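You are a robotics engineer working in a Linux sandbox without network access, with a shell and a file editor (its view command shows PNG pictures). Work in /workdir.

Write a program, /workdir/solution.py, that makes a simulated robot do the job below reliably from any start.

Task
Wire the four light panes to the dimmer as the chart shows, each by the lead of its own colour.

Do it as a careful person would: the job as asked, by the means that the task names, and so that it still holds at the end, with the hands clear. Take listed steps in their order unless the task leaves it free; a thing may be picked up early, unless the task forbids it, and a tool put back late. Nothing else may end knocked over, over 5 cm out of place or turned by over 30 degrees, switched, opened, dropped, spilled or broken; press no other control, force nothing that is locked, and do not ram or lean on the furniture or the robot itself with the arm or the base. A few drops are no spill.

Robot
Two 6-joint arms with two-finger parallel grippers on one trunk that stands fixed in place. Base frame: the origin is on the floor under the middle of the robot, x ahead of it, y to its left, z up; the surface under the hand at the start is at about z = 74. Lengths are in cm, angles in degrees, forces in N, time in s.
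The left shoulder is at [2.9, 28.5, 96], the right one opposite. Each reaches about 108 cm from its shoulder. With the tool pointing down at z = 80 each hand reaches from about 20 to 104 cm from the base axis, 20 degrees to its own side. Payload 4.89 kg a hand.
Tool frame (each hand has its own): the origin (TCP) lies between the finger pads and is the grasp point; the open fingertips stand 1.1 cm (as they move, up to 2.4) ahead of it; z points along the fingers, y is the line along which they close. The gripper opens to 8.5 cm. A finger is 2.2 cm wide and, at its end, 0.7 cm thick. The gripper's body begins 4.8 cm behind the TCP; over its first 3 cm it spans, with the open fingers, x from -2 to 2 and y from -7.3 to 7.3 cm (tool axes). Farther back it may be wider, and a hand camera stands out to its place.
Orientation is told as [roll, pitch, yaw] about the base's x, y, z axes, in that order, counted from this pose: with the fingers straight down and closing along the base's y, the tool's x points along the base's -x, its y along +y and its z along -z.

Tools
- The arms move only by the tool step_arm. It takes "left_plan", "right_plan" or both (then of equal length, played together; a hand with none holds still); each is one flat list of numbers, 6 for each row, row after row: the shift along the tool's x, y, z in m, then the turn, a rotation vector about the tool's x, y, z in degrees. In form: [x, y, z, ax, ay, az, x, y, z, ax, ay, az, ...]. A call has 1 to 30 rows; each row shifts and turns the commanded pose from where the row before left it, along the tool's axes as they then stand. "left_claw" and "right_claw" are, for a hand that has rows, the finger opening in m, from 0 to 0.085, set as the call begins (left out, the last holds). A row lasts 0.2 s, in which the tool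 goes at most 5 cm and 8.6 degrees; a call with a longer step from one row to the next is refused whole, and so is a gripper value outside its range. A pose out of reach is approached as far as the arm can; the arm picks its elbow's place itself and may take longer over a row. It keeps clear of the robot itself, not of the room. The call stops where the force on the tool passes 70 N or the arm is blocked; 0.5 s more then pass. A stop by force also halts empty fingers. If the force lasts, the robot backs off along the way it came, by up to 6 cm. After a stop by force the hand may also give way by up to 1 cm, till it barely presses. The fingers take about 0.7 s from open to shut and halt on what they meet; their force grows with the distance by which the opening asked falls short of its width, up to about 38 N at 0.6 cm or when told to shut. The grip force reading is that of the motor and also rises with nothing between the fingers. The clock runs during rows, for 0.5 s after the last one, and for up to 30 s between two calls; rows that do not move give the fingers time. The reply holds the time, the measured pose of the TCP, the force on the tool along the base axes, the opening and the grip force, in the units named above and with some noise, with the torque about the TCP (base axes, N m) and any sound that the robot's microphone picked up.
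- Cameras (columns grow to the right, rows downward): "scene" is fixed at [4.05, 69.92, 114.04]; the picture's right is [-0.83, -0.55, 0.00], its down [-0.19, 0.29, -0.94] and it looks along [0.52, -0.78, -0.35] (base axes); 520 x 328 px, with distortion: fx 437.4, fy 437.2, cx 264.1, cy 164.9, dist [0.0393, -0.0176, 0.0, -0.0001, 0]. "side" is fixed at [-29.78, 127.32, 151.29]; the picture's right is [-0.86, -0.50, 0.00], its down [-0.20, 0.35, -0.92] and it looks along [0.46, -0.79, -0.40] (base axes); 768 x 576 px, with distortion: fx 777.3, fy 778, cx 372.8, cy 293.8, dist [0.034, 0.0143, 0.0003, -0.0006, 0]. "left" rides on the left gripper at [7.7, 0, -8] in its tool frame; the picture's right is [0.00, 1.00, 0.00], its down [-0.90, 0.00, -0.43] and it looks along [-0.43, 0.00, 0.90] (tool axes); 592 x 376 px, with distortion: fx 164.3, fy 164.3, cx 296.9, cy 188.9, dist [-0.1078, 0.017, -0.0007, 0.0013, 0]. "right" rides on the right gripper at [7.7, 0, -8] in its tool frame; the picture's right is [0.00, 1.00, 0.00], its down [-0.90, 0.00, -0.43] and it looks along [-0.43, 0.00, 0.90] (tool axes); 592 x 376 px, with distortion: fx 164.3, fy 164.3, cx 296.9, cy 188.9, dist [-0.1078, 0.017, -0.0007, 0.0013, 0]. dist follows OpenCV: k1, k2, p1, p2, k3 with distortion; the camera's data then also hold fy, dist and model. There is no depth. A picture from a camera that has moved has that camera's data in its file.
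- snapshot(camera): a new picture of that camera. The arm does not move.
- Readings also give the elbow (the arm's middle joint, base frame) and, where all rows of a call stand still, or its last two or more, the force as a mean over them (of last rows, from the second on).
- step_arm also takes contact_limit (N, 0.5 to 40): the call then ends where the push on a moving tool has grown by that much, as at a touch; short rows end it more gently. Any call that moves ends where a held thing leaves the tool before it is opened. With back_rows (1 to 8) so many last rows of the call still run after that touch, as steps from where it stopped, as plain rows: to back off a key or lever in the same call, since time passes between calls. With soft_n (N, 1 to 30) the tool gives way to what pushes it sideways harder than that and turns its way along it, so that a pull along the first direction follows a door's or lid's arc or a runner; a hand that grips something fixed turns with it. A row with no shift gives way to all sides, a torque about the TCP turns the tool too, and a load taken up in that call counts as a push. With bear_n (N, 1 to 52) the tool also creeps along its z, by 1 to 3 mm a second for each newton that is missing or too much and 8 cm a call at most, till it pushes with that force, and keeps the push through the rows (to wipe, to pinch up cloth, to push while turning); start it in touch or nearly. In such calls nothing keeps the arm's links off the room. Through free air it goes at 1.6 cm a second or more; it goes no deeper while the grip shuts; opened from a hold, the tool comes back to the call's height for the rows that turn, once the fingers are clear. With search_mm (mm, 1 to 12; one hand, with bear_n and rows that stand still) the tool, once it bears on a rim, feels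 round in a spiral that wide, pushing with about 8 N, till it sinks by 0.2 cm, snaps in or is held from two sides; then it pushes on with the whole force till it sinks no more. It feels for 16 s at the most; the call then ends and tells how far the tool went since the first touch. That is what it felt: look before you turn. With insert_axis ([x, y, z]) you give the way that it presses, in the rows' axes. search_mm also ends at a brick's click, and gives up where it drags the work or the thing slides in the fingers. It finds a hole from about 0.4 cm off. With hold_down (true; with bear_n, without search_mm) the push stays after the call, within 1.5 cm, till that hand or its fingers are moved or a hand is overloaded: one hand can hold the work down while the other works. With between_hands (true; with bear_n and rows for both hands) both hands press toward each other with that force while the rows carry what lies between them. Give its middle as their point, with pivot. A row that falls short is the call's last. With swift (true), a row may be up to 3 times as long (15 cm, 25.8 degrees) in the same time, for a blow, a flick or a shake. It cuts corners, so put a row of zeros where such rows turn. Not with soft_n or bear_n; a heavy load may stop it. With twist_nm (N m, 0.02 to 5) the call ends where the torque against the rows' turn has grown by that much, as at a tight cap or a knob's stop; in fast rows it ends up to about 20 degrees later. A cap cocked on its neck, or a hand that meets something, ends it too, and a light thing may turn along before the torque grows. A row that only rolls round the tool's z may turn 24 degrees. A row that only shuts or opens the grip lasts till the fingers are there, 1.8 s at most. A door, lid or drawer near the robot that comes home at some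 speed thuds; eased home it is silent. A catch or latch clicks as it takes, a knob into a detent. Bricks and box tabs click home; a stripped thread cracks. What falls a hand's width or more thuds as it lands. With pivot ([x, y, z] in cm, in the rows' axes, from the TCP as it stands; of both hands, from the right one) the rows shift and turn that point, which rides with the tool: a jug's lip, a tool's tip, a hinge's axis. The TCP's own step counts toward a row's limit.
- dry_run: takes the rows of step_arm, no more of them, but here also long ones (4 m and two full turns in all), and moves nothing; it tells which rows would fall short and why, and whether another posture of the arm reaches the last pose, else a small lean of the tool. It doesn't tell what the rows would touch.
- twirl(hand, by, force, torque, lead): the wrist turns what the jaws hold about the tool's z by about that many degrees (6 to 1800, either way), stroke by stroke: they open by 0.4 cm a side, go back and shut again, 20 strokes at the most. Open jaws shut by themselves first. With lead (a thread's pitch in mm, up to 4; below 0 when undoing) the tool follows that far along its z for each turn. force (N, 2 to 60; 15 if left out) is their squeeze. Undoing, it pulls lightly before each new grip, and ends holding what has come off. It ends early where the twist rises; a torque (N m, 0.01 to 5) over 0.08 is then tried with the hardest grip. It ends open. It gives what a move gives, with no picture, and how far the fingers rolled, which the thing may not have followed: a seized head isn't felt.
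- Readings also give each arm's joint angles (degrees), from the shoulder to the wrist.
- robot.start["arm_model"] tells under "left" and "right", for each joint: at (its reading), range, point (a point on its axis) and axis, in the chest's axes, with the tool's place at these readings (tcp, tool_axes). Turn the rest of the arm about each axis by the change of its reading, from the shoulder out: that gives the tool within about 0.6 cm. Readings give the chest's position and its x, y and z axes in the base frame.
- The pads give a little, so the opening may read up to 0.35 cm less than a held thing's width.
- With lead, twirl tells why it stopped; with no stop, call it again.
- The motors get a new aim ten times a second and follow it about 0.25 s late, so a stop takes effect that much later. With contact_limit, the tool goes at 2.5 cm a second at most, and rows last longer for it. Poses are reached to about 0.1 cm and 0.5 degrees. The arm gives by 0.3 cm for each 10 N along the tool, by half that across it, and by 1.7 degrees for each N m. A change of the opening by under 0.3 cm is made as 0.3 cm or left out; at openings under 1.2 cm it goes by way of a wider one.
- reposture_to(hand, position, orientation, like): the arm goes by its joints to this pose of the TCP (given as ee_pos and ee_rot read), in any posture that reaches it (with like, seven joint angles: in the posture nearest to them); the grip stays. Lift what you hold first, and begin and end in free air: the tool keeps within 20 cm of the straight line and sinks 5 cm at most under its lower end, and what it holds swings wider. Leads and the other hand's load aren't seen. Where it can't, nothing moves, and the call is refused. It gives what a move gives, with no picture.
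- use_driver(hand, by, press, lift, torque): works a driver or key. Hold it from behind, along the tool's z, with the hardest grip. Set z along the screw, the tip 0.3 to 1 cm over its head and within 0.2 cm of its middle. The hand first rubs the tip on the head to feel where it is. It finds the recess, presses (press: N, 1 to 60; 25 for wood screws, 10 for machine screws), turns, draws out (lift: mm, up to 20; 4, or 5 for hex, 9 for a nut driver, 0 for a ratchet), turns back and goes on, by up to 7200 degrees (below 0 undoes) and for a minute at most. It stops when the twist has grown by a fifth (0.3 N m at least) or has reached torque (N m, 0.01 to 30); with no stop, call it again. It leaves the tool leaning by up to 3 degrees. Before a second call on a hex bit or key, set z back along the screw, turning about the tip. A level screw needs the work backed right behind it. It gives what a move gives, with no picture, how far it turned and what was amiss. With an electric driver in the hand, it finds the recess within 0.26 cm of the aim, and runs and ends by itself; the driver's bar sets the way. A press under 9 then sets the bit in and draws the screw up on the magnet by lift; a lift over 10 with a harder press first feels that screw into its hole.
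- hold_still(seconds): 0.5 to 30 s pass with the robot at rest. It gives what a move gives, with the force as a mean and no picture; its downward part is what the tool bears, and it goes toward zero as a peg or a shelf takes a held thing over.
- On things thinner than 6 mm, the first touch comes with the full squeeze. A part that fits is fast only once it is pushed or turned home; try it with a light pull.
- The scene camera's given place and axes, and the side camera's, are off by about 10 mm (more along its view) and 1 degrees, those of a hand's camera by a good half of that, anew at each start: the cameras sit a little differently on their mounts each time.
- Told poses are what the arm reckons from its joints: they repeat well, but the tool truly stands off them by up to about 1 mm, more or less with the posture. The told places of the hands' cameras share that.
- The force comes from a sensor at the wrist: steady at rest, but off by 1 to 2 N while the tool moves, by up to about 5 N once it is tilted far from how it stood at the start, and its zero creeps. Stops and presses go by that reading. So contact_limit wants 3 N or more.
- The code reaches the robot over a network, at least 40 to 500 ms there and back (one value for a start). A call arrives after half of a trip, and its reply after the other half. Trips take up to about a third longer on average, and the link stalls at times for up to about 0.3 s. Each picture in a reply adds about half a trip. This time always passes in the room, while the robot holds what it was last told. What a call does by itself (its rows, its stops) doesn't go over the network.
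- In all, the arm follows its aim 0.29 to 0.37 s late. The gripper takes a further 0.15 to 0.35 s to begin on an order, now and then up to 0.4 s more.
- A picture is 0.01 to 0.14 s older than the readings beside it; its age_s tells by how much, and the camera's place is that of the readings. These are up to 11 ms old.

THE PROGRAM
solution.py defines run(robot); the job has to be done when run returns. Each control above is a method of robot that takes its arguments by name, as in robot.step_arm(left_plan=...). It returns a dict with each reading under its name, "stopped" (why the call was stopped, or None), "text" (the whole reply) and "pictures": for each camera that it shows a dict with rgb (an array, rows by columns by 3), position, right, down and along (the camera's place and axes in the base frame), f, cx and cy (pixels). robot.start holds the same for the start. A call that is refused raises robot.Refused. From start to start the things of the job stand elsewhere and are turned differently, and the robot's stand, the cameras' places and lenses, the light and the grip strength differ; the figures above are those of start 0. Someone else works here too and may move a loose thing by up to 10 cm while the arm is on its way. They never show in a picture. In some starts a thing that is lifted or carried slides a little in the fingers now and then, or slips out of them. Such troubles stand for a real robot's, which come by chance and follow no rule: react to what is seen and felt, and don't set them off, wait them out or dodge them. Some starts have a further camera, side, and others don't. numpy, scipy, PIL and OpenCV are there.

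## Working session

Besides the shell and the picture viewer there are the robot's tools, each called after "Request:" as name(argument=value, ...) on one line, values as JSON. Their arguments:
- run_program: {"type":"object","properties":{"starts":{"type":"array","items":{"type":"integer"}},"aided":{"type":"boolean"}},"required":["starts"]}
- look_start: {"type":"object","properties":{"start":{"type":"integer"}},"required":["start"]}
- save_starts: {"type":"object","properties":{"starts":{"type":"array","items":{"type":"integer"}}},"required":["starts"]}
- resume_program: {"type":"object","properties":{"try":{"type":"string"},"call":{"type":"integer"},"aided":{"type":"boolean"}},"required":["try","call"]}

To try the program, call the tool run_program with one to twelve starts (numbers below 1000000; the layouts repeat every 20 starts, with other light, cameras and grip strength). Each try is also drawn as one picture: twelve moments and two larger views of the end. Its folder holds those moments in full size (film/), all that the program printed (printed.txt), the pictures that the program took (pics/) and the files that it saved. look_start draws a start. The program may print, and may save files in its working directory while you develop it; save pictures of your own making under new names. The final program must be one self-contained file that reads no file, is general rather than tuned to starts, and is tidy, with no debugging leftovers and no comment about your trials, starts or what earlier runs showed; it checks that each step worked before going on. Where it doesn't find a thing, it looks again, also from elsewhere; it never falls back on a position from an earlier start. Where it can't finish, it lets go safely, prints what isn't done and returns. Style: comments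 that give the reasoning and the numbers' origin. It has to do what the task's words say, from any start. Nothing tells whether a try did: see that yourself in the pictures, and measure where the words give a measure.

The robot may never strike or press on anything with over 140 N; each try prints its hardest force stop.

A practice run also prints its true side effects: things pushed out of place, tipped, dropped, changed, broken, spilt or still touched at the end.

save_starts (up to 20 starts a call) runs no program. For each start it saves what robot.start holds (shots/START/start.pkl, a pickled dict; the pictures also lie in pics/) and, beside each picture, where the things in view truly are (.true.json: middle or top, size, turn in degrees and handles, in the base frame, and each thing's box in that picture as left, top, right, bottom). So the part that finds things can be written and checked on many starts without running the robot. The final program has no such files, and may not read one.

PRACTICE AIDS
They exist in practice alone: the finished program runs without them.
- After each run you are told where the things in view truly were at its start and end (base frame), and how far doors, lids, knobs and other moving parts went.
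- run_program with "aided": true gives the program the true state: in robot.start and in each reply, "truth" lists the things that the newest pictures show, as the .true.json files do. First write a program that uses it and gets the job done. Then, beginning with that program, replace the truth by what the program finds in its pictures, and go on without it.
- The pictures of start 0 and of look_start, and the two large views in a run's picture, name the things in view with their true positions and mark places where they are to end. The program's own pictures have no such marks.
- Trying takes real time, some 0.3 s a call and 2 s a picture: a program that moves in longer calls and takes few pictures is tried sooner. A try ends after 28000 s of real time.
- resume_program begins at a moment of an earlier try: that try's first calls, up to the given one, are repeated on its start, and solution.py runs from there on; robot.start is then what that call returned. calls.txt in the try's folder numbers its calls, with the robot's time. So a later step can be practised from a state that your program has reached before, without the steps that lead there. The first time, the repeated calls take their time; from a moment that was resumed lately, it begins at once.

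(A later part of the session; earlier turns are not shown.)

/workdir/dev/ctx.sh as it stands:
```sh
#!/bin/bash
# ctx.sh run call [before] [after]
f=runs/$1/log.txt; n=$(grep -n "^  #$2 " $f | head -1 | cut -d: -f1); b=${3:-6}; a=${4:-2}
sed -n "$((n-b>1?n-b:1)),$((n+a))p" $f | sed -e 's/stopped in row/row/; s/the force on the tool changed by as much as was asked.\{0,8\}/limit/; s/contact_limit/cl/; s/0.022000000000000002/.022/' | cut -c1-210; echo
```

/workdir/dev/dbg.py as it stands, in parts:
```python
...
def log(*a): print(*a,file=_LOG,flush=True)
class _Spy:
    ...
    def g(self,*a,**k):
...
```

View /tmp/a.png

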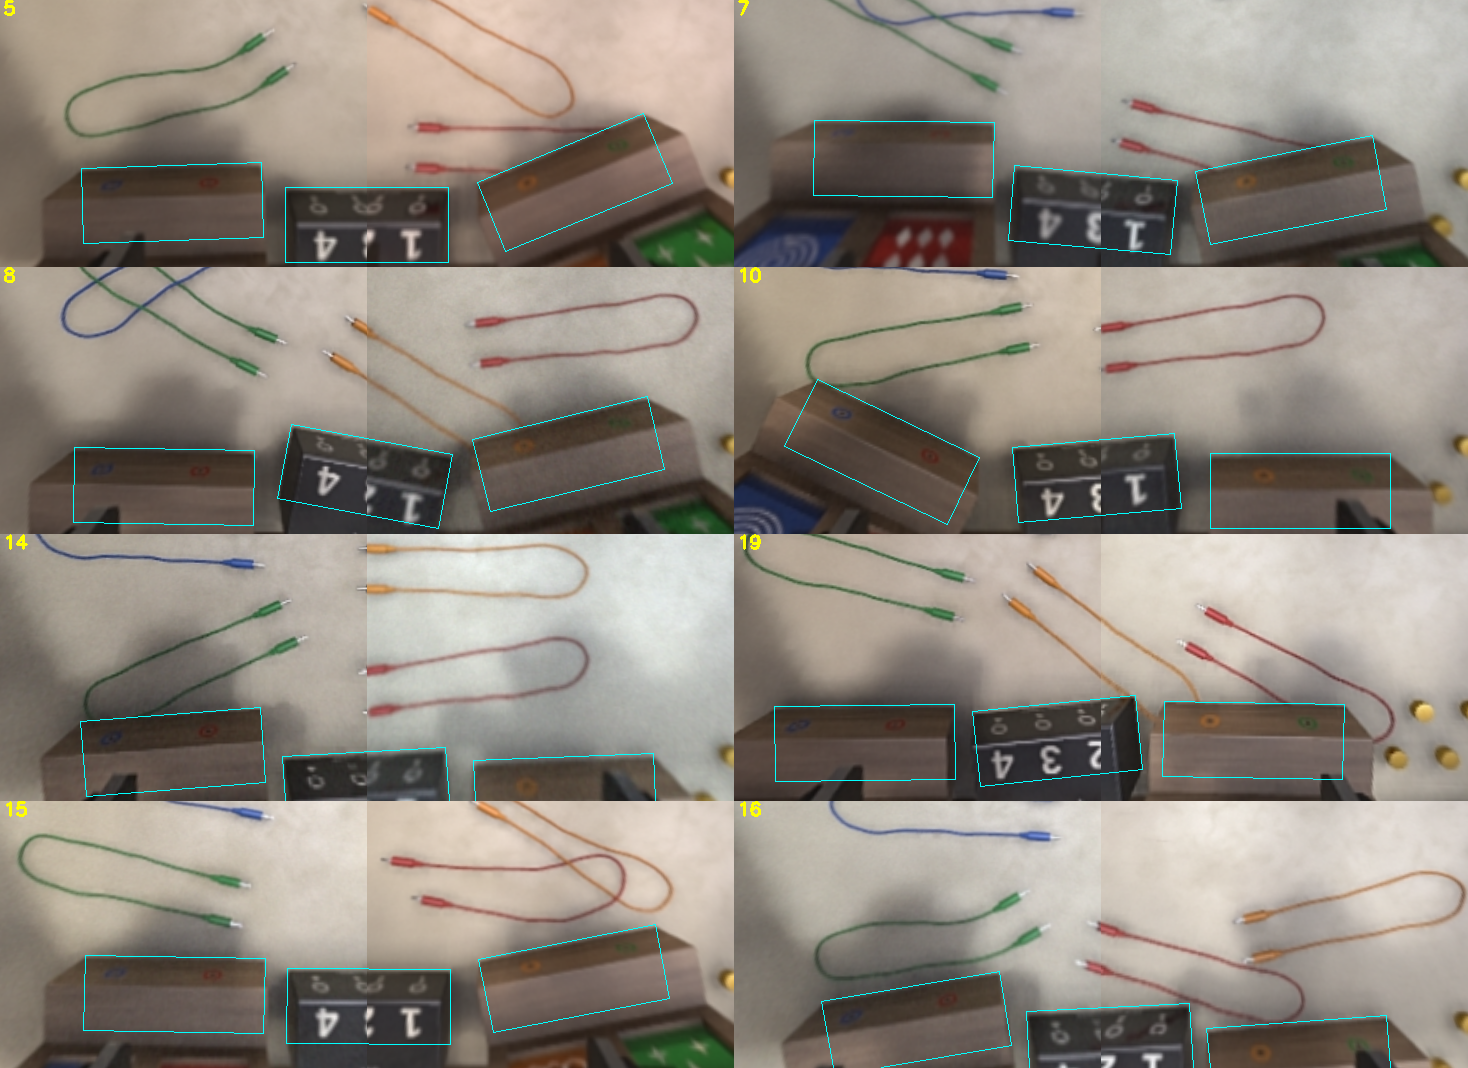

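```bash
cd /workdir && cat > dev/pulls.py <<'E'
# pulls.py prefix: fits the force reading's drift with attitude from free moves, lists carries with a pull
import re,glob,sys,numpy as np
from scipy.spatial.transform import Rotation
for f in sorted(glob.glob(f'/workdir/runs/{sys.argv[1]}*/log.txt')):
    rows={'L':[],'R':[]}
    for l in open(f):
        m=re.match(r'  #(\d+) t(\d+)/\d+ ([LR]) (\d+)r \[(.*?)\] \[(.*?)\] F\[(.*?)\] g(\S+) (.*)',l)
        if m: rows[m.group(3)].append((int(m.group(1)),int(m.group(2)),eval(m.group(5)),Rotation.from_euler('xyz',eval(m.group(6)),degrees=True).as_matrix(),np.array(eval(m.group(7))),float(m.group(8)),m.group(9)))
    out=f.split('/')[-2]
    for h,R in rows.items():
        free=[r for r in R if r[5]>8]
        A=lambda r:np.hstack([r[3]-np.eye(3),r[3]*r[1]/1000])
        X=np.vstack([A(r) for r in free]); y=np.concatenate([r[4] for r in free]); w=np.linalg.lstsq(X,y,rcond=None)[0]
        out+=f' {h} b={np.round(w[:3],1)} creep={np.round(w[3:],1)} sd={np.std(X@w-y):.2f}'
        c=[(r[0],np.linalg.norm(r[4]-A(r)@w)) for r in R if "'cl': 4.5" in r[6]]
        out+=f' carry med={np.median([x for _,x in c]):.2f} '+' '.join(f'{n}:{x:.1f}' for n,x in c if x>1.5)+'\n     '
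    print(out.rstrip())
E
python dev/pulls.py 017 2>&1 | cut -c1-260; cat runs/017_start8/log.txt | cut -c1-170; dev/ctx.sh 017_start15 192 4 2
```

```text
numpy/_core/fromnumeric.py:3860: RuntimeWarning: Mean of empty slice.
  return _methods._mean(a, axis=axis, dtype=dtype,
numpy/_core/_methods.py:144: RuntimeWarning: invalid value encountered in scalar divide
  ret = ret.dtype.type(ret / rcount)
017_start1 L b=[ 2.  -0.2  4.1] creep=[0.1 3.4 0.6] sd=1.31 carry med=1.36 54:2.9 55:2.2 61:1.6 63:2.0 64:1.6 112:1.5 114:2.6 115:1.8 121:1.7 125:1.8 126:2.4 158:2.3 168:1.5 169:2.2 170:2.1 281:1.6 292:1.6 293:1.6 318:2.0
      R b=[-0.6 -0.1 -1.9] creep=[0.3 0.8 0.7] sd=0.40 carry med=0.53
017_start10 L b=[-1.5 -0.5 -2.7] creep=[0.5 0.4 0.2] sd=0.42 carry med=0.77 136:2.3 137:3.0 138:2.8 139:3.6 140:4.1 178:3.4 555:1.6 964:2.1 966:3.2 968:3.6 1070:1.5
      R b=[-1.4  0.1 -0.8] creep=[-0.2  0.5  0.3] sd=0.69 carry med=1.04 244:1.8 245:1.6 361:2.4 362:1.8 364:1.5 365:1.6 423:1.5 631:2.8 632:2.4 633:1.7 635:1.5 636:1.6 662:1.9 663:1.7 664:1.6 691:1.5 694:1.6 936:2.1 1014:1.6 1015:1.7 1090:1.6 1093:1.8 1097:1.
017_start11 L b=[1.5 1.5 1.8] creep=[-0.4  0.5 -0.2] sd=0.35 carry med=1.07 51:2.1 52:2.0 112:1.6 153:2.7 172:1.7 190:3.2 303:2.5 323:2.5 324:1.9 384:4.3 385:3.7 386:3.1 387:1.6 429:3.2 497:2.8
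      R b=[ 1.9 -0.8  1.5] creep=[ 0.   0.4 -0. ] sd=0.55 carry med=1.06 210:2.6 211:2.1 255:2.9 256:2.1 257:2.3 258:1.8 449:4.7 450:4.0 451:3.3 452:2.2 456:1.6
017_start12 L b=[ 1.3  0.  -0.8] creep=[ 0.  -1.3 -0.3] sd=0.39 carry med=0.59 135:2.1 136:1.9 323:1.9
      R b=[0.8 1.  3.1] creep=[ 0.6 -1.  -0.1] sd=0.47 carry med=0.71 358:1.8 359:1.7 386:2.3 387:1.5 402:1.8
017_start13 L b=[-0.6  0.9 -1.1] creep=[ 0.6  0.5 -0.7] sd=0.41 carry med=0.90 51:1.7 53:1.8 95:1.6 107:1.6 108:1.6 257:1.5 258:1.5 336:2.4 337:1.6 338:1.6 352:1.7 377:2.3 378:2.0
      R b=[ 0.2  1.9 -2.9] creep=[-0.  -0.2  0.5] sd=0.34 carry med=0.64 137:2.0 398:2.2 443:1.6
017_start14 L b=[-3.5 -0.6 -0.5] creep=[ 0.5 -0.3 -1.6] sd=0.44 carry med=0.72 51:3.9 52:2.9 53:1.7 138:3.5 158:5.1 159:3.4 160:2.7 220:6.4 221:6.2 222:5.3 223:4.7 224:2.8 225:1.5 265:3.3
      R b=[ 2.5  0.1 -3.3] creep=[ 1.1 -1.3  1. ] sd=0.54 carry med=0.90 285:3.5 286:2.3 287:1.5 330:4.6 331:3.6 332:2.7 333:1.6 376:4.0 377:3.6 378:2.4 421:4.1 422:3.5 423:2.6 424:1.9 437:1.6
017_start15 L b=[1.9 1.1 0.4] creep=[-1.2 -0.1 -0.1] sd=0.48 carry med=1.13 51:3.1 52:2.0 53:1.9 54:2.1 55:1.5 67:1.5 109:1.6 135:2.4 136:1.8 156:2.5 157:2.2 437:2.2 439:1.7
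      R b=[ 1.6  1.1 -0.8] creep=[ 0.2 -0.1 -0.4] sd=0.50 carry med=0.73 229:2.0 283:2.1 284:2.0 325:4.0 326:2.9 327:1.8 389:4.1 390:3.7 391:3.8 392:3.1 393:1.7
017_start16 L b=[-0.9  0.5  1.2] creep=[-0.5 -0.9 -0. ] sd=0.43 carry med=0.63 187:2.1 355:1.9
      R b=[ 2.7 -0.3 -3.8] creep=[ 0.1 -0.1  0.9] sd=0.58 carry med=1.16 52:3.4 53:2.5 54:1.9 311:3.8 312:2.3 375:3.5 376:2.9 377:2.4 378:1.6 418:2.8 419:2.5 420:2.3 422:1.6 423:1.6
017_start4 L b=[-3.5  1.5 -3.1] creep=[ 0.4 -0.2  0.3] sd=0.44 carry med=0.85 51:3.6 52:2.1 113:2.4 114:1.6 164:4.6 165:3.3 166:2.4 223:1.6 295:3.9 532:4.7
      R b=[-1.2  0.2  3.1] creep=[ 0.1  1.  -1. ] sd=0.49 carry med=0.85 252:2.0 315:1.8 418:3.0 419:3.5 420:2.8 421:2.8 422:2.1 423:1.7 564:1.5 596:2.9 597:2.3 598:1.8
017_start6 L b=[-0.3 -1.3  0.7] creep=[ 0.4  0.6 -0.4] sd=0.41 carry med=0.83 51:1.7 101:1.7 121:1.7 482:2.9 502:3.7 522:2.8 542:2.7 562:2.4 582:2.1 584:2.4 586:1.9 603:2.3 663:2.2 665:2.3 667:2.7
      R b=[ 1.1 -1.   2.1] creep=[-0.4  0.6 -0.1] sd=0.69 carry med=0.93 349:1.9 350:1.6 396:1.9
017_start8 L b=[ -0.8 173.3  -0. ] creep=[ 1.1 83.6 30.6] sd=0.09 carry med=nan 
      R b=[    702.  -341459.8     970.7] creep=[   333.3   -262.5 -99243.6] sd=0.00 carry med=nan
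017_start9 L b=[-0.3 -0.5  1.3] creep=[-0.   0.1 -0.8] sd=0.29 carry med=0.58 
      R b=[ 0.1 -2.1  0.3] creep=[-0.   1.6 -0.7] sd=0.85 carry med=1.05 171:1.7 229:2.4 243:1.7 244:1.6 275:1.6 289:1.7 290:2.3 291:1.8 421:2.4 436:1.7 437:2.0
  #1 t2/1 L 1r [54.86,26.99,104.71] [0.0,0.0,0.1] F[-0.3,0.0,-0.1] g8.53 R 1r [64.63,-28.87,106.90] [-0.1,0.0,0.0] F[0.4,0.1,0.1] g8.53  
  #2 t4/2 L 7r [43.96,14.06,101.99] [0.0,0.0,0.1] F[-0.3,0.2,0.2] g8.53 {'left_claw': 0.085} 
  #3 t6/3 R 9r [43.97,-14.02,101.96] [-0.1,0.0,0.0] F[2.0,-0.4,0.5] g8.53 {'right_claw': 0.085} 
  #4 snap left
  #5 snap right
  #6 t9/8 R 8r [41.04,-14.00,91.04] [-0.1,-40.0,0.1] F[1.1,-1.0,-1.6] g8.53 {'right_claw': 0.085} 
  #7 t11/10 L 8r [41.05,13.99,91.04] [-0.1,-39.9,-0.2] F[0.8,1.0,-0.5] g8.53 {'left_claw': 0.085} 
  #8 snap left
  #9 snap right
> calibrate ((V V))
! TROUBLE in calibrate : the right hand has no free way
  #10 t18/20 L 12r [35.90,37.96,117.98] [0.3,-0.1,-0.1] F[0.3,-0.4,-0.3] g0.0 {'left_claw': 0.0} 
< grasp_for Grasp(right red [25.79,23.96] h-180 s0.90 to=None [25.79,23.96,76.47] [0,0,0] o2.2) Plug(red [25.79,23.96,74.55] h-180 s0.90)
< choose Grasp(right red [25.79,23.96] h-180 s0.90 to=None [25.79,23.96,76.47] [0,0,0] o2.2) 
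> take (Grasp(right red [25.79,23.96] h-180 s0.90 to=None [25.79,23.96,76.47] [0,0,0] o2.2))
  #191 t371/511 L 11r [36.04,38.06,118.00] [-0.2,0.0,-0.2] F[-0.3,-0.7,0.2] g0.0 {'left_claw': 0.0} 
  #192 t374/513 R 14r [26.63,22.51,85.75] [0.0,-0.1,-0.1] F[0.3,-0.5,0.1] g2.24 {'right_claw': 0.022} 
! TROUBLE in take : the right hand did not arrive: None
> look_over ((47 14 24))
```

```bash
cd /workdir && for a in "4 140" "4 457" "4 511" "4 623" "6 79" "13 275"; do set -- $a; echo "== $a"; dev/ctx.sh 017_start$1 $2 17 0 | grep -v "snap \|cl': 4.5" | cut -c1-130 | sed 's/ g1.0[0-9] */ /; s/ t[0-9]*\/[0-9]*//' | tail -15; done
```

```text
== 4 140
> find_hole (Box(white [56.00,0.48,78.27] 2.6 []) 1 -12.00)
  #129 L 1r [52.45,3.01,80.18] [-12.0,-0.1,2.8] F[0.3,0.4,0.7] {'cl': 12}  rF[-12,-3,46]
  #130 L 13r [53.60,3.08,80.16] [-11.8,0.2,2.4] F[-6.3,3.3,1.4] {'cl': 11}  rF[-12,-3,46]
> push_home (Box(white [56.00,0.48,78.27] 2.6 []) 1)
  #131 L 3r [53.84,3.09,80.13] [-11.8,0.2,2.3] F[-4.7,1.9,0.9] rF[-11,-3,46]
  #132 L 3r [53.88,3.10,80.13] [-11.9,0.3,2.1] F[-8.8,0.4,1.6] rF[-11,-3,46]
  #133 L 3r [53.94,3.10,80.13] [-11.9,0.5,2.2] F[-12.4,0.9,2.3] rF[-11,-2,46]
  #134 L 3r [54.01,3.08,80.14] [-11.8,0.6,2.2] F[-16.5,1.9,3.4] rF[-10,-2,45]
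  #135 L 3r [54.03,3.09,80.15] [-11.9,0.8,2.1] F[-19.4,0.1,2.0] rF[-10,-2,45]
  #136 L 3r [54.06,3.10,80.14] [-11.8,1.0,2.1] F[-21.8,0.4,3.1] rF[-10,-2,45]
  #137 L 3r [54.09,3.11,80.14] [-11.9,1.1,2.0] F[-24.4,-1.0,3.4] rF[-9,-2,45]
  #138 L 5r [54.11,3.11,80.14] [-11.9,1.1,2.0] F[-23.8,-0.8,3.1] rF[-9,-2,45]
  #139 L 6r [54.05,3.11,80.09] [-12.0,-0.3,2.3] F[6.9,-1.4,-5.1] rF[-11,-2,46]
  #140 L 10r [50.98,3.02,80.33] [-12.0,-0.1,2.3] F[0.9,0.7,0.4] rF[-10,-2,46]

== 4 457
  #444 R 3r [49.14,-26.93,80.34] [-0.1,0.8,-13.3] F[-11.6,2.4,1.6] lF[-2,4,46]
  #445 R 3r [49.19,-26.94,80.35] [-0.1,1.1,-13.3] F[-15.2,3.0,0.3] lF[-2,4,46]
  #446 R 3r [49.28,-26.94,80.33] [-0.1,1.1,-13.2] F[-15.9,3.3,0.2] lF[-2,4,46]
  #447 R 3r [49.38,-26.97,80.32] [-0.2,1.2,-13.3] F[-17.7,2.5,0.0] lF[-1,3,46]
  #448 R 3r [49.67,-27.09,80.24] [-0.2,1.2,-13.3] F[-16.8,1.5,-1.1] lF[0,2,45]
  #449 R 3r [49.84,-27.18,80.25] [-0.2,1.1,-13.2] F[-16.3,1.6,-0.4] lF[1,1,44]
  #450 R 3r [49.96,-27.24,80.24] [-0.1,1.2,-13.2] F[-18.1,2.6,-0.2] lF[2,-0,44]
  #451 R 3r [50.23,-27.31,80.22] [-0.1,1.1,-13.3] F[-14.1,2.1,-1.7] lF[3,-1,44]
  #452 R 3r [50.26,-27.32,80.23] [-0.2,1.3,-13.3] F[-18.7,2.0,-1.9] lF[3,-1,44]
  #453 R 3r [50.39,-27.38,80.19] [-0.2,1.3,-13.3] F[-19.2,1.1,0.0] lF[4,-2,43]
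  #454 R 3r [50.57,-27.44,80.17] [-0.2,1.3,-13.3] F[-18.6,2.0,-1.1] lF[6,-3,43]
  #455 R 5r [50.60,-27.45,80.18] [-0.2,1.3,-13.2] F[-18.3,1.9,-1.3] lF[6,-2,44]
  #456 R 6r [50.34,-27.40,80.14] [-0.1,0.0,-13.4] F[7.5,-3.9,-9.6] lF[4,-1,45]
  #457 R 13r [46.54,-26.39,80.40] [0.0,0.1,-13.2] F[0.5,0.5,-0.8] lF[3,-1,44]

== 4 511
  #498 R 3r [50.35,-27.38,80.19] [0.2,0.5,-13.1] F[-7.4,1.4,1.3] lF[-1,4,45]
  #499 R 3r [50.41,-27.39,80.21] [0.1,0.6,-13.1] F[-9.7,1.8,2.2] lF[-1,4,44]
  #500 R 3r [50.47,-27.42,80.20] [0.1,0.8,-13.0] F[-13.0,2.3,3.6] lF[-1,3,44]
  #501 R 3r [50.48,-27.43,80.20] [0.1,0.9,-13.0] F[-13.7,3.1,1.6] lF[-1,3,44]
  #502 R 3r [50.54,-27.43,80.23] [0.1,1.1,-13.0] F[-17.6,3.2,2.6] lF[-1,3,44]
  #503 R 3r [50.64,-27.45,80.24] [0.1,1.2,-12.9] F[-19.6,3.6,2.6] lF[-0,3,44]
  #504 R 3r [50.96,-27.55,80.19] [0.0,1.1,-12.8] F[-15.9,1.4,-1.2] lF[-1,3,45]
  #505 R 3r [50.98,-27.56,80.20] [0.1,1.2,-12.8] F[-17.8,3.5,-0.4] lF[-0,3,44]
  #506 R 3r [51.16,-27.66,80.18] [0.0,1.3,-12.6] F[-19.8,2.7,-0.2] lF[1,2,44]
  #507 R 3r [51.22,-27.69,80.20] [0.1,1.4,-12.5] F[-22.0,4.0,0.8] lF[2,2,44]
  #508 R 3r [51.37,-27.75,80.15] [0.0,1.5,-12.4] F[-21.1,2.9,0.0] lF[2,1,44]
  #509 R 5r [51.39,-27.76,80.15] [0.0,1.5,-12.3] F[-20.6,2.6,-0.3] lF[2,1,44]
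  #510 R 7r [51.24,-27.72,80.14] [0.2,0.0,-12.5] F[9.8,-2.1,-9.0] lF[-1,2,46]
  #511 R 13r [47.32,-26.73,80.32] [0.2,0.2,-13.1] F[0.7,0.8,-1.1] lF[-2,2,45]

== 4 623
> find_hole (Box(white [56.13,0.48,78.27] 2.4 [0, 3, 1]) 2 12.00)
  #613 R 1r [52.81,-2.31,80.08] [12.1,0.0,2.2] F[-0.1,0.7,-1.2] {'cl': 12}  lF[-2,0,47]
  #614 R 13r [53.98,-2.37,80.14] [11.5,0.2,2.6] F[-7.5,-1.1,-1.3] {'cl': 11}  lF[-1,0,46]
> push_home (Box(white [56.13,0.48,78.27] 2.4 [0, 3, 1]) 2)
  #615 R 3r [54.17,-2.34,80.12] [11.5,0.3,2.6] F[-6.3,-1.0,-4.3] lF[-2,0,46]
  #616 R 3r [54.18,-2.34,80.12] [11.5,0.3,2.6] F[-11.7,-2.1,-0.6] lF[-1,0,46]
  #617 R 3r [54.19,-2.34,80.13] [11.5,0.5,2.7] F[-15.7,-2.3,0.2] lF[-1,0,46]
  #618 R 3r [54.26,-2.32,80.15] [11.5,0.8,2.7] F[-20.7,-3.3,1.8] lF[-0,-0,46]
  #619 R 3r [54.29,-2.33,80.15] [11.6,0.8,2.9] F[-22.5,-1.3,2.0] lF[-0,-0,46]
  #620 R 3r [54.31,-2.33,80.15] [11.5,0.9,2.8] F[-24.9,-2.7,2.8] lF[-0,0,45]
  #621 R 5r [54.31,-2.35,80.13] [11.5,0.9,2.8] F[-24.5,-2.4,2.8] lF[-0,0,45]
  #622 R 6r [54.26,-2.34,80.09] [11.6,-0.3,2.6] F[5.8,1.2,-7.4] lF[-2,0,47]
  #623 R 10r [51.25,-2.50,80.24] [11.6,-0.2,2.7] F[0.8,0.9,-1.1] lF[-1,-0,46]

== 6 79
> find_hole (Box(green [59.11,25.54,78.28] -13.6 []) 0 0.00)
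  #69 L 1r [56.97,31.31,80.16] [0.0,-0.1,-13.5] F[-1.4,0.8,0.1] {'cl': 12}  rF[-6,-2,46]
  #70 L 13r [58.08,30.97,80.21] [-0.2,0.4,-13.6] F[-10.2,1.4,3.0] {'cl': 11}  rF[-6,-2,46]
> push_home (Box(green [59.11,25.54,78.28] -13.6 []) 0)
  #71 L 3r [58.13,30.97,80.21] [-0.2,0.5,-13.7] F[-12.9,1.3,3.8] rF[-5,-2,46]
  #72 L 3r [58.19,30.95,80.22] [-0.1,1.0,-13.7] F[-17.2,3.6,2.7] rF[-5,-2,45]
  #73 L 3r [58.23,30.95,80.22] [-0.1,1.1,-13.8] F[-19.4,3.2,3.2] rF[-5,-2,45]
  #74 L 3r [58.29,30.94,80.23] [-0.1,1.3,-13.7] F[-22.0,4.9,3.3] rF[-5,-2,46]
  #75 L 3r [58.55,30.90,80.21] [-0.1,1.2,-13.7] F[-20.0,3.8,1.5] rF[-3,-1,45]
  #76 L 3r [58.57,30.90,80.22] [-0.1,1.4,-13.7] F[-23.2,4.9,0.6] rF[-3,-1,45]
  #77 L 5r [58.57,30.89,80.22] [-0.1,1.4,-13.7] F[-22.7,4.7,0.6] rF[-3,-1,45]
  #78 L 6r [58.32,30.98,80.18] [-0.1,0.1,-13.8] F[4.6,-2.6,-5.7] rF[-5,-2,46]
  #79 L 9r [55.53,31.70,80.35] [0.0,0.2,-13.7] F[0.2,0.0,-0.6] rF[-4,-1,45]

== 13 275
  #263 L 13r [53.09,-6.71,80.30] [-11.7,0.7,-2.8] F[-2.4,1.8,-1.0] {'cl': 11} STOP row 13 (left hand): limit rF[-10
> push_home (Box(white [55.21,-9.54,78.28] -2.9 [0]) 1)
  #264 L 3r [53.08,-6.70,80.28] [-11.8,0.2,-2.9] F[-4.2,0.6,-2.9] rF[-10,-2,44]
  #265 L 3r [53.23,-6.71,80.25] [-11.7,0.3,-2.9] F[-7.9,2.8,-0.8] rF[-10,-2,44]
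  #266 L 3r [53.27,-6.70,80.25] [-11.8,0.4,-3.0] F[-10.6,1.3,0.2] rF[-10,-2,44]
  #267 L 3r [53.28,-6.71,80.26] [-11.8,0.6,-3.0] F[-15.0,2.4,1.1] rF[-9,-2,44]
  #268 L 3r [53.30,-6.70,80.27] [-11.7,0.8,-3.0] F[-19.0,4.2,2.1] rF[-9,-2,43]
  #269 L 3r [53.49,-6.61,80.28] [-11.7,0.9,-3.0] F[-18.0,2.5,-0.5] rF[-8,-1,45]
  #270 L 3r [53.51,-6.61,80.28] [-11.6,1.0,-3.0] F[-21.7,4.4,0.8] rF[-8,-1,45]
  #271 L 3r [53.70,-6.54,80.26] [-11.6,1.0,-2.9] F[-20.4,4.6,0.3] rF[-7,1,45]
  #272 L 3r [53.85,-6.50,80.24] [-11.5,1.1,-2.9] F[-22.8,6.4,0.7] rF[-6,1,44]
  #273 L 5r [53.87,-6.49,80.24] [-11.5,1.1,-3.0] F[-22.2,6.6,0.7] rF[-6,1,44]
  #274 L 6r [53.80,-6.46,80.18] [-11.7,-0.5,-2.7] F[11.9,1.0,-8.7] rF[-8,2,46]
  #275 L 11r [50.21,-6.43,80.46] [-11.8,-0.1,-2.8] F[1.3,0.6,0.1] rF[-7,1,45]
```

```bash
cd /workdir && sed -n 130,134p runs/017_start4/calls.txt | cut -c1-300; cat dev/push.py; python dev/push.py 017 | cut -c1-150 | tail -110
```

```text
130 271.3 s step_arm
131 272.6 s step_arm
132 274.0 s step_arm
133 275.4 s step_arm
134 276.7 s step_arm
import re,sys,glob,numpy as np
for f in sorted(sum((glob.glob(f'/workdir/runs/{a}*/log.txt') for a in sys.argv[1:]),[])):
    L=open(f).read().splitlines()
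    for k,l in enumerate(L):
        m=re.match(r'> push_home \(Box\((\w+) \[(.*?)\] (\S+) \[.*?\]\) (\d)',l)
        if not m: continue
        mid=np.array(eval(m[2])); yaw=np.radians(float(m[3])); u=np.array([np.cos(yaw),np.sin(yaw),0]); v=np.array([-u[1],u[0],0])
        j=k-1; n=0
        while not L[j].startswith('> find_hole') and j>k-60: n+="'cl': 11" in L[j]; j-=1
        s=''
        for q in L[k-1:k]+L[k+1:k+40]:
            g=re.match(r'  #(\d+) \S+ (\w) \d+r \[(.*?)\] \[(.*?)\] F\[(.*?)\] g(\S+)(.*)',q)
            if not g or 'claw' in q: break
            p=np.array(eval(g[3])); F=np.array(eval(g[5])); r=eval(g[4])
            s+=f' {(p-mid)@u+2.95:.2f}:{-F@u:.0f}/{F@v:.0f}/{F[2]:.0f}'+('*SNAP' if 'snap' in g[7] else '')+('*POP' if 'pop' in g[7] else '')+('*STOP' if 'STOP' in g[7] else '')
            c=g[1]
        print(f.split('/')[-2],c,m[1],m[4],f'n{n} R{r[0]:.0f}',s)
017_start1 72 green 0 n1 R0  0.82:7/1/0 0.92:11/2/1 0.97:13/1/2 1.30:7/2/0*SNAP
017_start1 133 white 1 n1 R-12  0.91:3/3/-1 1.00:6/2/-1 1.07:9/3/0 1.14:12/2/3 1.19:14/1/1 1.57:8/1/-0*SNAP
017_start1 177 white 0 n1 R-12  0.80:5/-1/2 0.89:8/0/1 0.91:9/0/1 0.98:12/-1/1 1.31:8/-0/0*SNAP
017_start1 220 red 1 n1 R-0  0.88:6/-2/-1 0.96:9/0/1 1.03:11/-1/1 1.09:13/-0/2 1.40:8/-1/1*SNAP
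017_start1 298 red 0 n1 R0  0.73:8/-1/-2 0.82:11/1/-1 0.90:14/0/-1 1.31:9/2/-2*SNAP
017_start1 361 white 2 n1 R12  0.78:4/-3/2 0.87:8/-3/0 0.93:10/-2/1 1.00:12/-1/1 1.11:15/-2/1 1.47:9/-2/-1*SNAP
017_start1 406 green 1 n1 R-0  0.91:3/-1/-1 1.00:5/-1/-0 1.05:8/-2/1 1.13:11/-2/1 1.20:14/-1/1 1.24:15/-1/1 1.66:10/1/-2*SNAP
017_start1 450 white 3 n1 R0  0.88:3/1/0 0.99:6/-1/1 1.03:7/1/0 1.12:10/-0/1 1.19:13/1/2 1.50:10/-0/0*SNAP
017_start10 72 red 0 n1 R0  0.90:7/1/1 0.96:9/1/1 1.04:12/1/2 1.11:14/3/2 1.46:9/-0/0*SNAP
017_start10 115 white 0 n1 R-12  0.88:4/-1/3 0.95:5/-2/3 1.01:8/-3/1 1.11:13/-1/4 1.17:15/1/2 1.50:9/-0/0*SNAP
017_start10 158 white 1 n1 R-12  0.84:6/1/1 0.92:9/0/2 0.98:11/-1/2 1.08:14/1/3 1.44:9/-1/1*SNAP
017_start10 223 green 0 n1 R-0  0.89:6/-1/1 0.94:9/-2/2 1.02:12/-1/3 1.04:13/-1/4 1.39:8/-2/0*SNAP
017_start10 304 green 1 n1 R0  0.84:4/-2/-0 0.97:5/-2/0 1.07:8/-2/1 1.12:11/-2/1 1.18:13/-1/2 1.25:16/-2/2 1.65:10/-0/1*SNAP
017_start10 771 white 2 n1 R12  0.89:7/-2/1 0.96:10/-3/2 1.00:11/-2/2 1.09:14/-1/3 1.15:17/-3/4 1.54:11/0/1*SNAP
017_start11 73 red 0 n1 R0  0.85:5/3/-2 0.93:6/1/-1 1.06:11/2/-1 1.12:13/3/-0 1.16:15/2/0 1.50:10/1/-1*SNAP
017_start11 134 white 0 n1 R-12  0.85:3/2/-3 0.93:6/1/0 1.04:9/2/1 1.09:12/3/2 1.17:15/2/2 1.44:9/-1/-2*SNAP
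017_start11 234 green 1 n1 R0  0.79:5/1/-2 1.05:3/1/-2 1.14:7/2/-1 1.22:9/-0/-0 1.29:12/0/0 1.33:14/-0/0 1.70:9/1/-1*SNAP
017_start11 284 white 3 n1 R12  0.49:2/0/1*STOP 0.49:5/-1/2 0.75:3/-1/2 0.99:3/1/1 1.06:5/-1/1 1.13:8/-0/2 1.15:11/-1/1 1.22:14/0/4 1.25:17/-1/3 1.51:
017_start11 344 white 1 n1 R-12  0.78:8/5/0 0.86:11/4/1 0.91:13/4/1 1.00:16/2/2 1.35:9/3/1*SNAP
017_start11 410 green 0 n1 R-0  0.78:1/3/0*STOP 0.79:8/3/2 0.81:11/5/0 0.92:16/2/4 0.95:16/2/2 1.35:10/1/1*SNAP
017_start11 476 red 1 n1 R0  0.81:5/0/0 0.99:3/0/-0 1.14:5/0/0 1.19:8/-0/1 1.29:11/0/-1 1.34:15/-1/2 1.69:9/1/-3*SNAP
017_start12 73 red 0 n1 R-0  0.87:4/-1/-2 0.97:6/-1/0 1.01:9/0/1 1.06:11/-2/-0 1.17:14/1/0 1.53:10/1/-1*SNAP
017_start12 114 white 0 n1 R-12  0.78:5/-2/-4 0.89:7/-2/-3 1.00:10/-2/-2 1.04:13/-1/-1 1.38:9/-2/-2*SNAP
017_start12 157 green 0 n1 R0  0.90:5/-1/-4 1.01:9/-2/0 1.08:12/-0/1 1.13:14/-0/1 1.49:10/1/-0*SNAP
017_start12 200 white 1 n1 R-12  0.84:3/-2/-3 0.95:7/-1/0 1.03:9/-0/1 1.08:13/0/2 1.14:15/1/2 1.47:9/-1/-2*SNAP
017_start12 260 red 1 n6 R0  0.79:5/2/3 0.89:8/2/3 0.96:10/-1/4 1.03:13/-1/5 1.09:15/1/3 1.48:9/-0/1*SNAP
017_start12 303 green 1 n1 R0  0.84:7/-1/0 0.90:9/-0/1 0.98:12/-2/2 1.06:15/-1/2 1.40:9/0/-2*SNAP
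017_start12 365 white 2 n1 R12  0.84:5/-2/-5 0.95:8/-3/-2 1.04:11/-3/-1 1.08:13/-3/-1 1.49:9/-2/-2*SNAP
017_start12 408 white 3 n1 R12  0.79:6/-4/-2 0.87:8/-3/-1 0.95:12/-3/-1 1.03:15/-3/-0 1.40:9/-2/-2*SNAP
017_start13 74 red 0 n1 R0  0.85:5/-1/-2 0.90:6/-1/-2 1.01:11/2/0 1.05:12/2/0 1.12:14/3/1 1.47:9/0/0*SNAP
017_start13 116 white 0 n1 R-12  0.93:5/0/-2 0.99:8/2/-0 1.06:10/1/-0 1.15:14/1/2 1.18:15/2/2 1.51:9/0/-1*SNAP
017_start13 160 green 1 n1 R0  0.85:5/1/1 0.96:10/0/2 1.00:11/0/2 1.05:14/-1/3 1.40:9/0/1*SNAP
017_start13 205 green 0 n1 R0  0.85:7/3/-3 0.94:9/1/-2 1.00:12/0/-2 1.08:14/1/-1 1.44:10/1/-2*SNAP
017_start13 275 white 1 n2 R-12  0.69:2/2/-1*STOP 0.68:4/0/-3 0.83:8/2/-1 0.87:11/1/0 0.88:15/2/1 0.90:19/3/2 1.08:18/2/-0 1.10:22/3/1 1.29:21/4/0 1.4
017_start13 358 white 1 n1 R-12  0.85:7/1/-0 0.92:9/0/-1 1.03:13/1/0 1.09:15/0/0 1.48:9/0/-0*SNAP
017_start13 422 red 1 n1 R-0  0.89:3/0/1 1.02:4/0/2 1.09:6/0/0 1.14:9/1/3 1.19:11/-1/2 1.29:15/-0/2 1.59:9/-1/1*SNAP
017_start13 466 white 2 n1 R12  0.97:4/-2/-1 1.07:5/1/-0 1.13:9/-1/0 1.20:12/-1/1 1.28:14/-2/2 1.33:16/0/-0 1.71:10/-0/-2*SNAP
017_start13 509 white 3 n1 R12  0.81:5/1/-1 0.86:7/-0/-2 0.99:11/-0/1 1.04:13/-0/1 1.11:17/0/2 1.45:10/1/-1*SNAP
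017_start14 75 red 0 n1 R0  0.76:8/5/2 0.83:9/1/2 0.89:12/1/2 1.05:14/3/2 1.10:15/1/2 1.51:9/0/-1*SNAP
017_start14 118 white 0 n1 R-12  0.91:3/1/-4 0.99:6/1/-3 1.08:9/0/-2 1.15:13/1/1 1.19:15/1/2 1.57:9/0/-2*SNAP
017_start14 180 green 0 n1 R-0  0.84:7/-1/-1 0.92:10/1/-0 0.99:13/1/1 1.06:16/1/2 1.39:9/-0/-1*SNAP
017_start14 245 white 1 n1 R-12  0.77:0/-1/1*STOP 0.77:4/2/2 0.78:10/4/3 0.82:13/4/4 0.86:14/4/2 1.18:9/1/0*SNAP
017_start14 309 green 1 n1 R-0  0.97:3/-2/1 1.07:6/-2/1 1.13:8/-1/1 1.23:12/-2/2 1.28:14/-2/3 1.58:9/-0/1*SNAP
017_start14 355 white 3 n1 R0  0.93:3/-3/-0 1.01:6/-2/1 1.07:8/-3/2 1.15:11/-1/2 1.23:14/-2/2 1.24:19/-0/3 1.57:12/-0/-0*SNAP
017_start14 400 red 1 n1 R-0  0.87:6/-4/-0 0.93:8/-3/0 1.00:12/-3/1 1.06:14/-3/2 1.13:17/-2/3 1.54:9/-2/1*SNAP
017_start14 443 white 2 n1 R12  0.85:6/-1/-0 0.91:8/-1/-0 0.98:11/-2/0 1.04:13/-0/1 1.40:9/-0/-1*SNAP
017_start15 73 green 0 n1 R0  0.80:6/-2/-2 0.89:9/-2/-1 0.97:12/-1/-1 1.05:15/-0/-0 1.46:10/1/-2*SNAP
017_start15 116 white 1 n1 R-12  0.86:4/-0/0 0.97:8/-0/1 1.04:11/0/2 1.14:14/0/0 1.17:15/1/2 1.50:9/0/-1*SNAP
017_start15 178 white 0 n1 R-12  0.91:4/-0/-3 1.00:7/-0/-2 1.06:10/-0/-1 1.14:12/-1/0 1.44:10/0/-1*SNAP
017_start15 252 red 1 n1 R0  0.89:5/-0/-1 0.98:9/-1/0 1.02:10/-0/0 1.07:12/-1/2 1.13:15/-1/2 1.49:8/-1/1*SNAP
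017_start15 304 white 2 n1 R12  0.77:6/1/-3 0.87:9/-1/-2 0.98:12/-1/0 1.04:15/-1/1 1.40:9/0/0*SNAP
017_start15 348 white 3 n1 R12  0.65:5/-0/0 0.92:4/-0/-0 1.04:7/-0/1 1.06:8/-0/1 1.14:11/-1/2 1.21:14/-1/2 1.61:8/-1/0*SNAP
017_start15 416 green 1 n1 R-0  0.87:4/2/-0 0.97:5/0/-0 1.04:8/-1/1 1.09:10/-1/1 1.11:13/-1/2 1.21:15/-1/2 1.59:9/-1/2*SNAP
017_start15 463 red 0 n1 R0  0.96:6/-0/0 1.05:8/3/2 1.11:10/0/-0 1.16:13/0/1 1.20:15/1/1 1.55:10/0/2*SNAP
017_start16 80 green 1 n2 R-0  0.91:4/1/1 1.01:6/-1/2 1.07:8/-1/2 1.14:12/-3/3 1.27:15/-2/4 1.29:15/-1/2 1.65:10/1/1*SNAP
017_start16 123 red 0 n1 R0  0.73:5/-1/-0 0.79:8/-1/-0 0.88:11/1/1 0.94:14/0/2 1.28:9/-2/0*SNAP
017_start16 166 white 0 n1 R-12  0.88:6/-2/2 0.94:8/-2/3 1.00:11/-1/4 1.09:14/-2/2 1.14:16/1/2 1.49:10/-1/0*SNAP
017_start16 211 green 0 n1 R0  0.96:4/-2/-2 1.05:7/-0/-1 1.11:11/1/0 1.19:13/0/1 1.26:15/-0/2 1.66:9/-0/0*SNAP
017_start16 272 white 1 n1 R-12  0.77:6/2/1 0.82:8/2/1 0.92:10/1/2 0.97:13/3/1 1.02:16/1/1 1.42:10/1/-1*SNAP
017_start16 335 white 3 n1 R-0  0.87:4/-1/-1 0.95:6/-2/-0 1.05:10/-1/0 1.10:13/-0/1 1.19:15/-1/2 1.53:9/0/1*SNAP
017_start16 397 red 1 n1 R0  0.88:7/1/0 0.97:10/0/1 1.01:12/3/1 1.08:15/2/2 1.46:10/0/-0*SNAP
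017_start16 439 white 2 n1 R12  0.81:9/-0/1 0.86:11/2/2 0.95:14/1/3 1.25:9/-0/1*SNAP
017_start4 73 green 0 n1 R-0  0.81:7/0/-1 0.89:10/1/0 0.94:12/1/1 1.01:14/2/2 1.34:10/1/0*SNAP
017_start4 140 white 1 n1 R-12  0.67:6/4/1 0.91:5/2/1 0.95:9/1/2 1.01:12/1/2 1.08:16/3/3 1.10:19/1/2 1.13:22/1/3 1.16:24/0/3 1.18:24/0/3 1.12:-7/-2/-5
017_start4 189 red 0 n1 R0  0.72:6/2/1 0.99:4/1/1 1.07:8/3/2 1.12:10/1/1 1.21:13/1/2 1.29:16/3/3 1.68:9/1/2*SNAP
017_start4 231 white 0 n1 R-12  0.79:4/-0/-3 0.89:6/1/-2 0.98:10/-0/1 1.06:12/1/1 1.14:15/-0/2 1.50:9/0/-2*SNAP
017_start4 275 green 1 n1 R-0  0.81:7/-0/0 0.90:10/-0/1 1.00:13/-2/2 1.07:15/-1/-0 1.45:10/-0/-1*SNAP
017_start4 337 white 3 n1 R12  0.77:5/-1/-0 0.86:8/-2/1 0.91:11/0/1 0.95:13/-2/1 1.31:9/-0/-1*SNAP
017_start4 378 white 1 n1 R-12  0.85:6/-3/0 0.96:9/-1/1 1.03:13/-1/4 1.09:16/-1/3 1.45:9/0/1*SNAP
017_start4 457 red 1 n2 R0  0.56:9/-0/1 0.60:12/-0/2 0.65:15/-1/0 0.74:16/-0/0 0.85:18/-2/0 1.16:17/-2/-1 1.34:16/-2/-0 1.47:18/-2/-0 1.75:14/-1/-2 1.
017_start4 511 red 1 n1 R0  0.99:3/-0/-0 1.03:8/-0/1 1.09:10/-0/2 1.16:13/-1/4 1.17:14/-0/2 1.23:18/-1/3 1.33:20/-1/3 1.66:16/-2/-1 1.69:18/-1/-0 1.88
017_start4 575 red 1 n1 R0  0.91:4/-0/-3 0.98:7/0/-2 1.02:12/-1/2 1.10:14/-1/1 1.17:18/-1/4 1.19:18/-1/2 1.61:12/-1/0*SNAP
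017_start4 623 white 2 n1 R12  0.68:8/-1/-1 0.87:6/-1/-4 0.88:12/-2/-1 0.89:16/-2/0 0.96:21/-2/2 0.99:23/-0/2 1.01:25/-2/3 1.01:25/-1/3 0.96:-6/1/-7 -
017_start4 669 white 2 n1 R12  0.95:5/1/-3 1.04:7/1/-2 1.10:11/-2/-1 1.17:13/0/2 1.22:16/1/1 1.60:9/1/-1*SNAP
017_start6 79 green 0 n1 R0  0.67:10/-1/3 0.72:13/-2/4 0.78:18/-1/3 0.82:20/-1/3 0.88:23/-0/3 1.15:20/-1/2 1.16:24/-1/1 1.17:23/-1/1 0.90:-5/-1/-6 -1.
017_start6 144 red 0 n1 R0  0.75:6/-2/-1 0.84:8/0/0 0.92:12/2/2 0.97:14/1/0 1.28:10/0/1*SNAP
017_start6 222 white 0 n1 R-12  0.90:3/-2/-1 0.97:7/1/2 1.02:9/-1/0 1.08:12/-1/3 1.20:15/1/2 1.52:9/-1/0*SNAP
017_start6 266 green 0 n1 R0  0.89:3/-1/-2 0.98:6/1/-1 1.06:9/-1/-0 1.15:13/1/-0 1.22:16/-0/1 1.59:10/-1/-0*SNAP
017_start6 308 white 1 n1 R-12  0.91:5/-1/-1 0.98:8/-2/-0 1.06:11/-0/1 1.16:13/1/1 1.44:10/1/0*SNAP
017_start6 374 red 1 n1 R0  0.77:7/1/-1 1.01:5/-1/-0 1.06:7/-1/1 1.15:10/-0/2 1.24:13/-2/2 1.29:15/-3/3 1.67:9/-1/1*SNAP
017_start6 419 white 2 n1 R12  0.79:7/-2/3 1.03:5/-1/2 1.09:7/-3/3 1.16:9/-1/2 1.21:12/-3/2 1.29:15/-1/2 1.65:10/-1/0*SNAP
017_start6 463 green 1 n1 R0  0.79:4/-3/-1 0.89:5/-2/-1 0.94:7/-3/-0 0.99:10/-3/2 1.06:13/-2/0 1.08:13/-2/0 1.47:10/0/-0*SNAP
017_start6 745 white 3 n1 R-0  0.76:5/-0/1 0.87:8/-1/2 0.92:11/-2/1 0.95:12/-1/1 1.06:15/-1/1 1.39:10/-1/-0*SNAP
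017_start9 75 green 0 n1 R0  0.79:3/-1/-1 0.89:7/0/0 0.95:9/-1/2 1.02:12/1/2 1.10:15/-0/3 1.51:9/0/0*SNAP
017_start9 146 white 1 n1 R-12  0.82:3/0/-0 0.89:5/-1/-0 0.97:9/1/1 1.03:12/1/1 1.13:15/2/2 1.43:9/1/1*SNAP
017_start9 190 red 1 n1 R-0  0.89:3/-2/-4 1.04:5/-2/-1 1.12:8/-2/-0 1.17:11/-0/1 1.24:13/-1/1 1.55:9/-2/0*SNAP
017_start9 253 green 1 n1 R0  0.95:3/-0/-1 1.03:5/-1/-1 1.09:8/-2/0 1.18:11/-2/1 1.21:12/-0/1 1.27:15/-2/2 1.64:9/0/-0*SNAP
017_start9 297 white 3 n1 R0  0.80:5/1/-1 0.87:7/1/-1 0.96:11/2/-0 1.02:13/1/0 1.34:9/0/-1*SNAP
017_start9 356 white 0 n1 R-12  0.84:3/0/-2 0.89:5/-1/-1 0.99:9/1/-0 1.07:13/0/0 1.42:9/1/1*SNAP
017_start9 400 red 0 n1 R-0  0.89:4/-1/-1 0.94:5/-1/-1 1.00:8/2/-0 1.09:11/2/0 1.17:14/2/0 1.50:9/-0/-1*SNAP
017_start9 445 white 2 n1 R12  0.86:3/-1/-1 0.94:4/-0/-1 1.07:6/-1/0 1.10:9/-0/1 1.18:13/-2/2 1.25:15/-1/2 1.63:9/-2/0*SNAP
```

```bash
cd /workdir && cat > dev/pulls.py <<'E'
# pulls.py prefix: fits the force reading's drift with attitude from free moves, lists carries with a pull
import re,glob,sys,numpy as np
from scipy.spatial.transform import Rotation
TH=float(sys.argv[2])
for f in sorted(glob.glob(f'/workdir/runs/{sys.argv[1]}*/log.txt')):
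    rows={'L':[],'R':[]}
    for l in open(f):
        m=re.match(r'  #(\d+) t(\d+)/\d+ ([LR]) (\d+)r \[(.*?)\] \[(.*?)\] F\[(.*?)\] g(\S+) (.*)',l)
        if m: rows[m.group(3)].append((int(m.group(1)),int(m.group(2)),eval(m.group(5)),Rotation.from_euler('xyz',eval(m.group(6)),degrees=True).as_matrix(),np.array(eval(m.group(7))),float(m.group(8)),m.group(9)))
    out=f.split('/')[-2]; al=[]; s=''
    for h,R in rows.items():
        free=[r for r in R if (r[5]>2 and r[2][2]>80 and 'STOP' not in r[6] and "claw" in r[6] and r[2][2]>84) or r[2][2]>110]
        A=lambda r:np.hstack([r[3],np.eye(3)])
        for r in R:
            if "'cl': 4.5" not in r[6]: continue
            P=[q for q in free if q[0]<r[0]]; wt=np.repeat([np.exp((q[1]-r[1])/400) for q in P],3)[:,None]
            X=np.vstack([A(q) for q in P])*wt; y=np.concatenate([q[4] for q in P])*wt[:,0]
            w=np.linalg.lstsq(X,y,rcond=None)[0]; e=r[4]-A(r)@w; al.append(np.linalg.norm(e))
            if al[-1]>TH: s+=f' {h}{r[0]}:{al[-1]:.1f}'+('S' if 'STOP' in r[6] else '')
    if al: print(out,len(al),np.round(np.percentile(al,[50,90]),2),s)
E
python dev/pulls.py 017 1.5 2>&1 | cut -c1-330
```

```text
017_start1 89 [0.75 1.58]  L54:1.6 L114:2.1 L125:1.8 L126:2.5 L158:2.0 L168:1.8 L169:2.4 L170:2.2 L281:1.9 L287:1.7 L289:1.5
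017_start10 197 [0.75 1.31]  L136:3.0 L137:3.7 L138:3.6 L139:4.4 L140:4.7 L178:3.5S L964:2.2S L966:3.3S L968:3.8S R636:1.5 R694:1.6
017_start11 87 [0.75 1.29]  R452:1.6 R456:1.9 R462:1.9
017_start12 84 [0.57 0.99] 
017_start13 102 [0.74 1.37]  L53:1.8 L95:1.6 L181:1.6 L182:1.6 L245:1.5 L352:1.6
017_start14 95 [0.93 1.43]  L51:1.8 L158:1.5 L221:1.7 L223:1.6 R289:1.8 R335:1.5 R343:1.5 R424:1.8
017_start15 92 [0.71 1.25]  L51:1.7 L456:1.6
017_start16 90 [0.72 1.47]  R52:2.1 R53:1.5 R63:1.5 R65:1.6 R67:1.5 R311:2.2 R315:1.9 R388:1.6 R429:1.5
017_start4 138 [0.92 1.47]  L51:1.6 L67:1.7 L127:1.6 L128:1.5 L223:1.7 L224:1.5 L295:1.8 L532:1.7 R320:1.6 R419:1.5 R422:1.6 R423:1.8 R564:1.5
017_start6 128 [0.78 1.57]  L482:2.8S L502:3.4S L522:2.1S L542:2.5S L562:2.6S L582:1.8S L584:2.0S L586:2.4S L603:2.2S L663:2.1S L665:2.2S L667:2.7S R725:1.7 R726:1.5
017_start9 88 [0.75 1.27]  R171:1.7 R233:1.6 R290:1.9 R426:1.6
```

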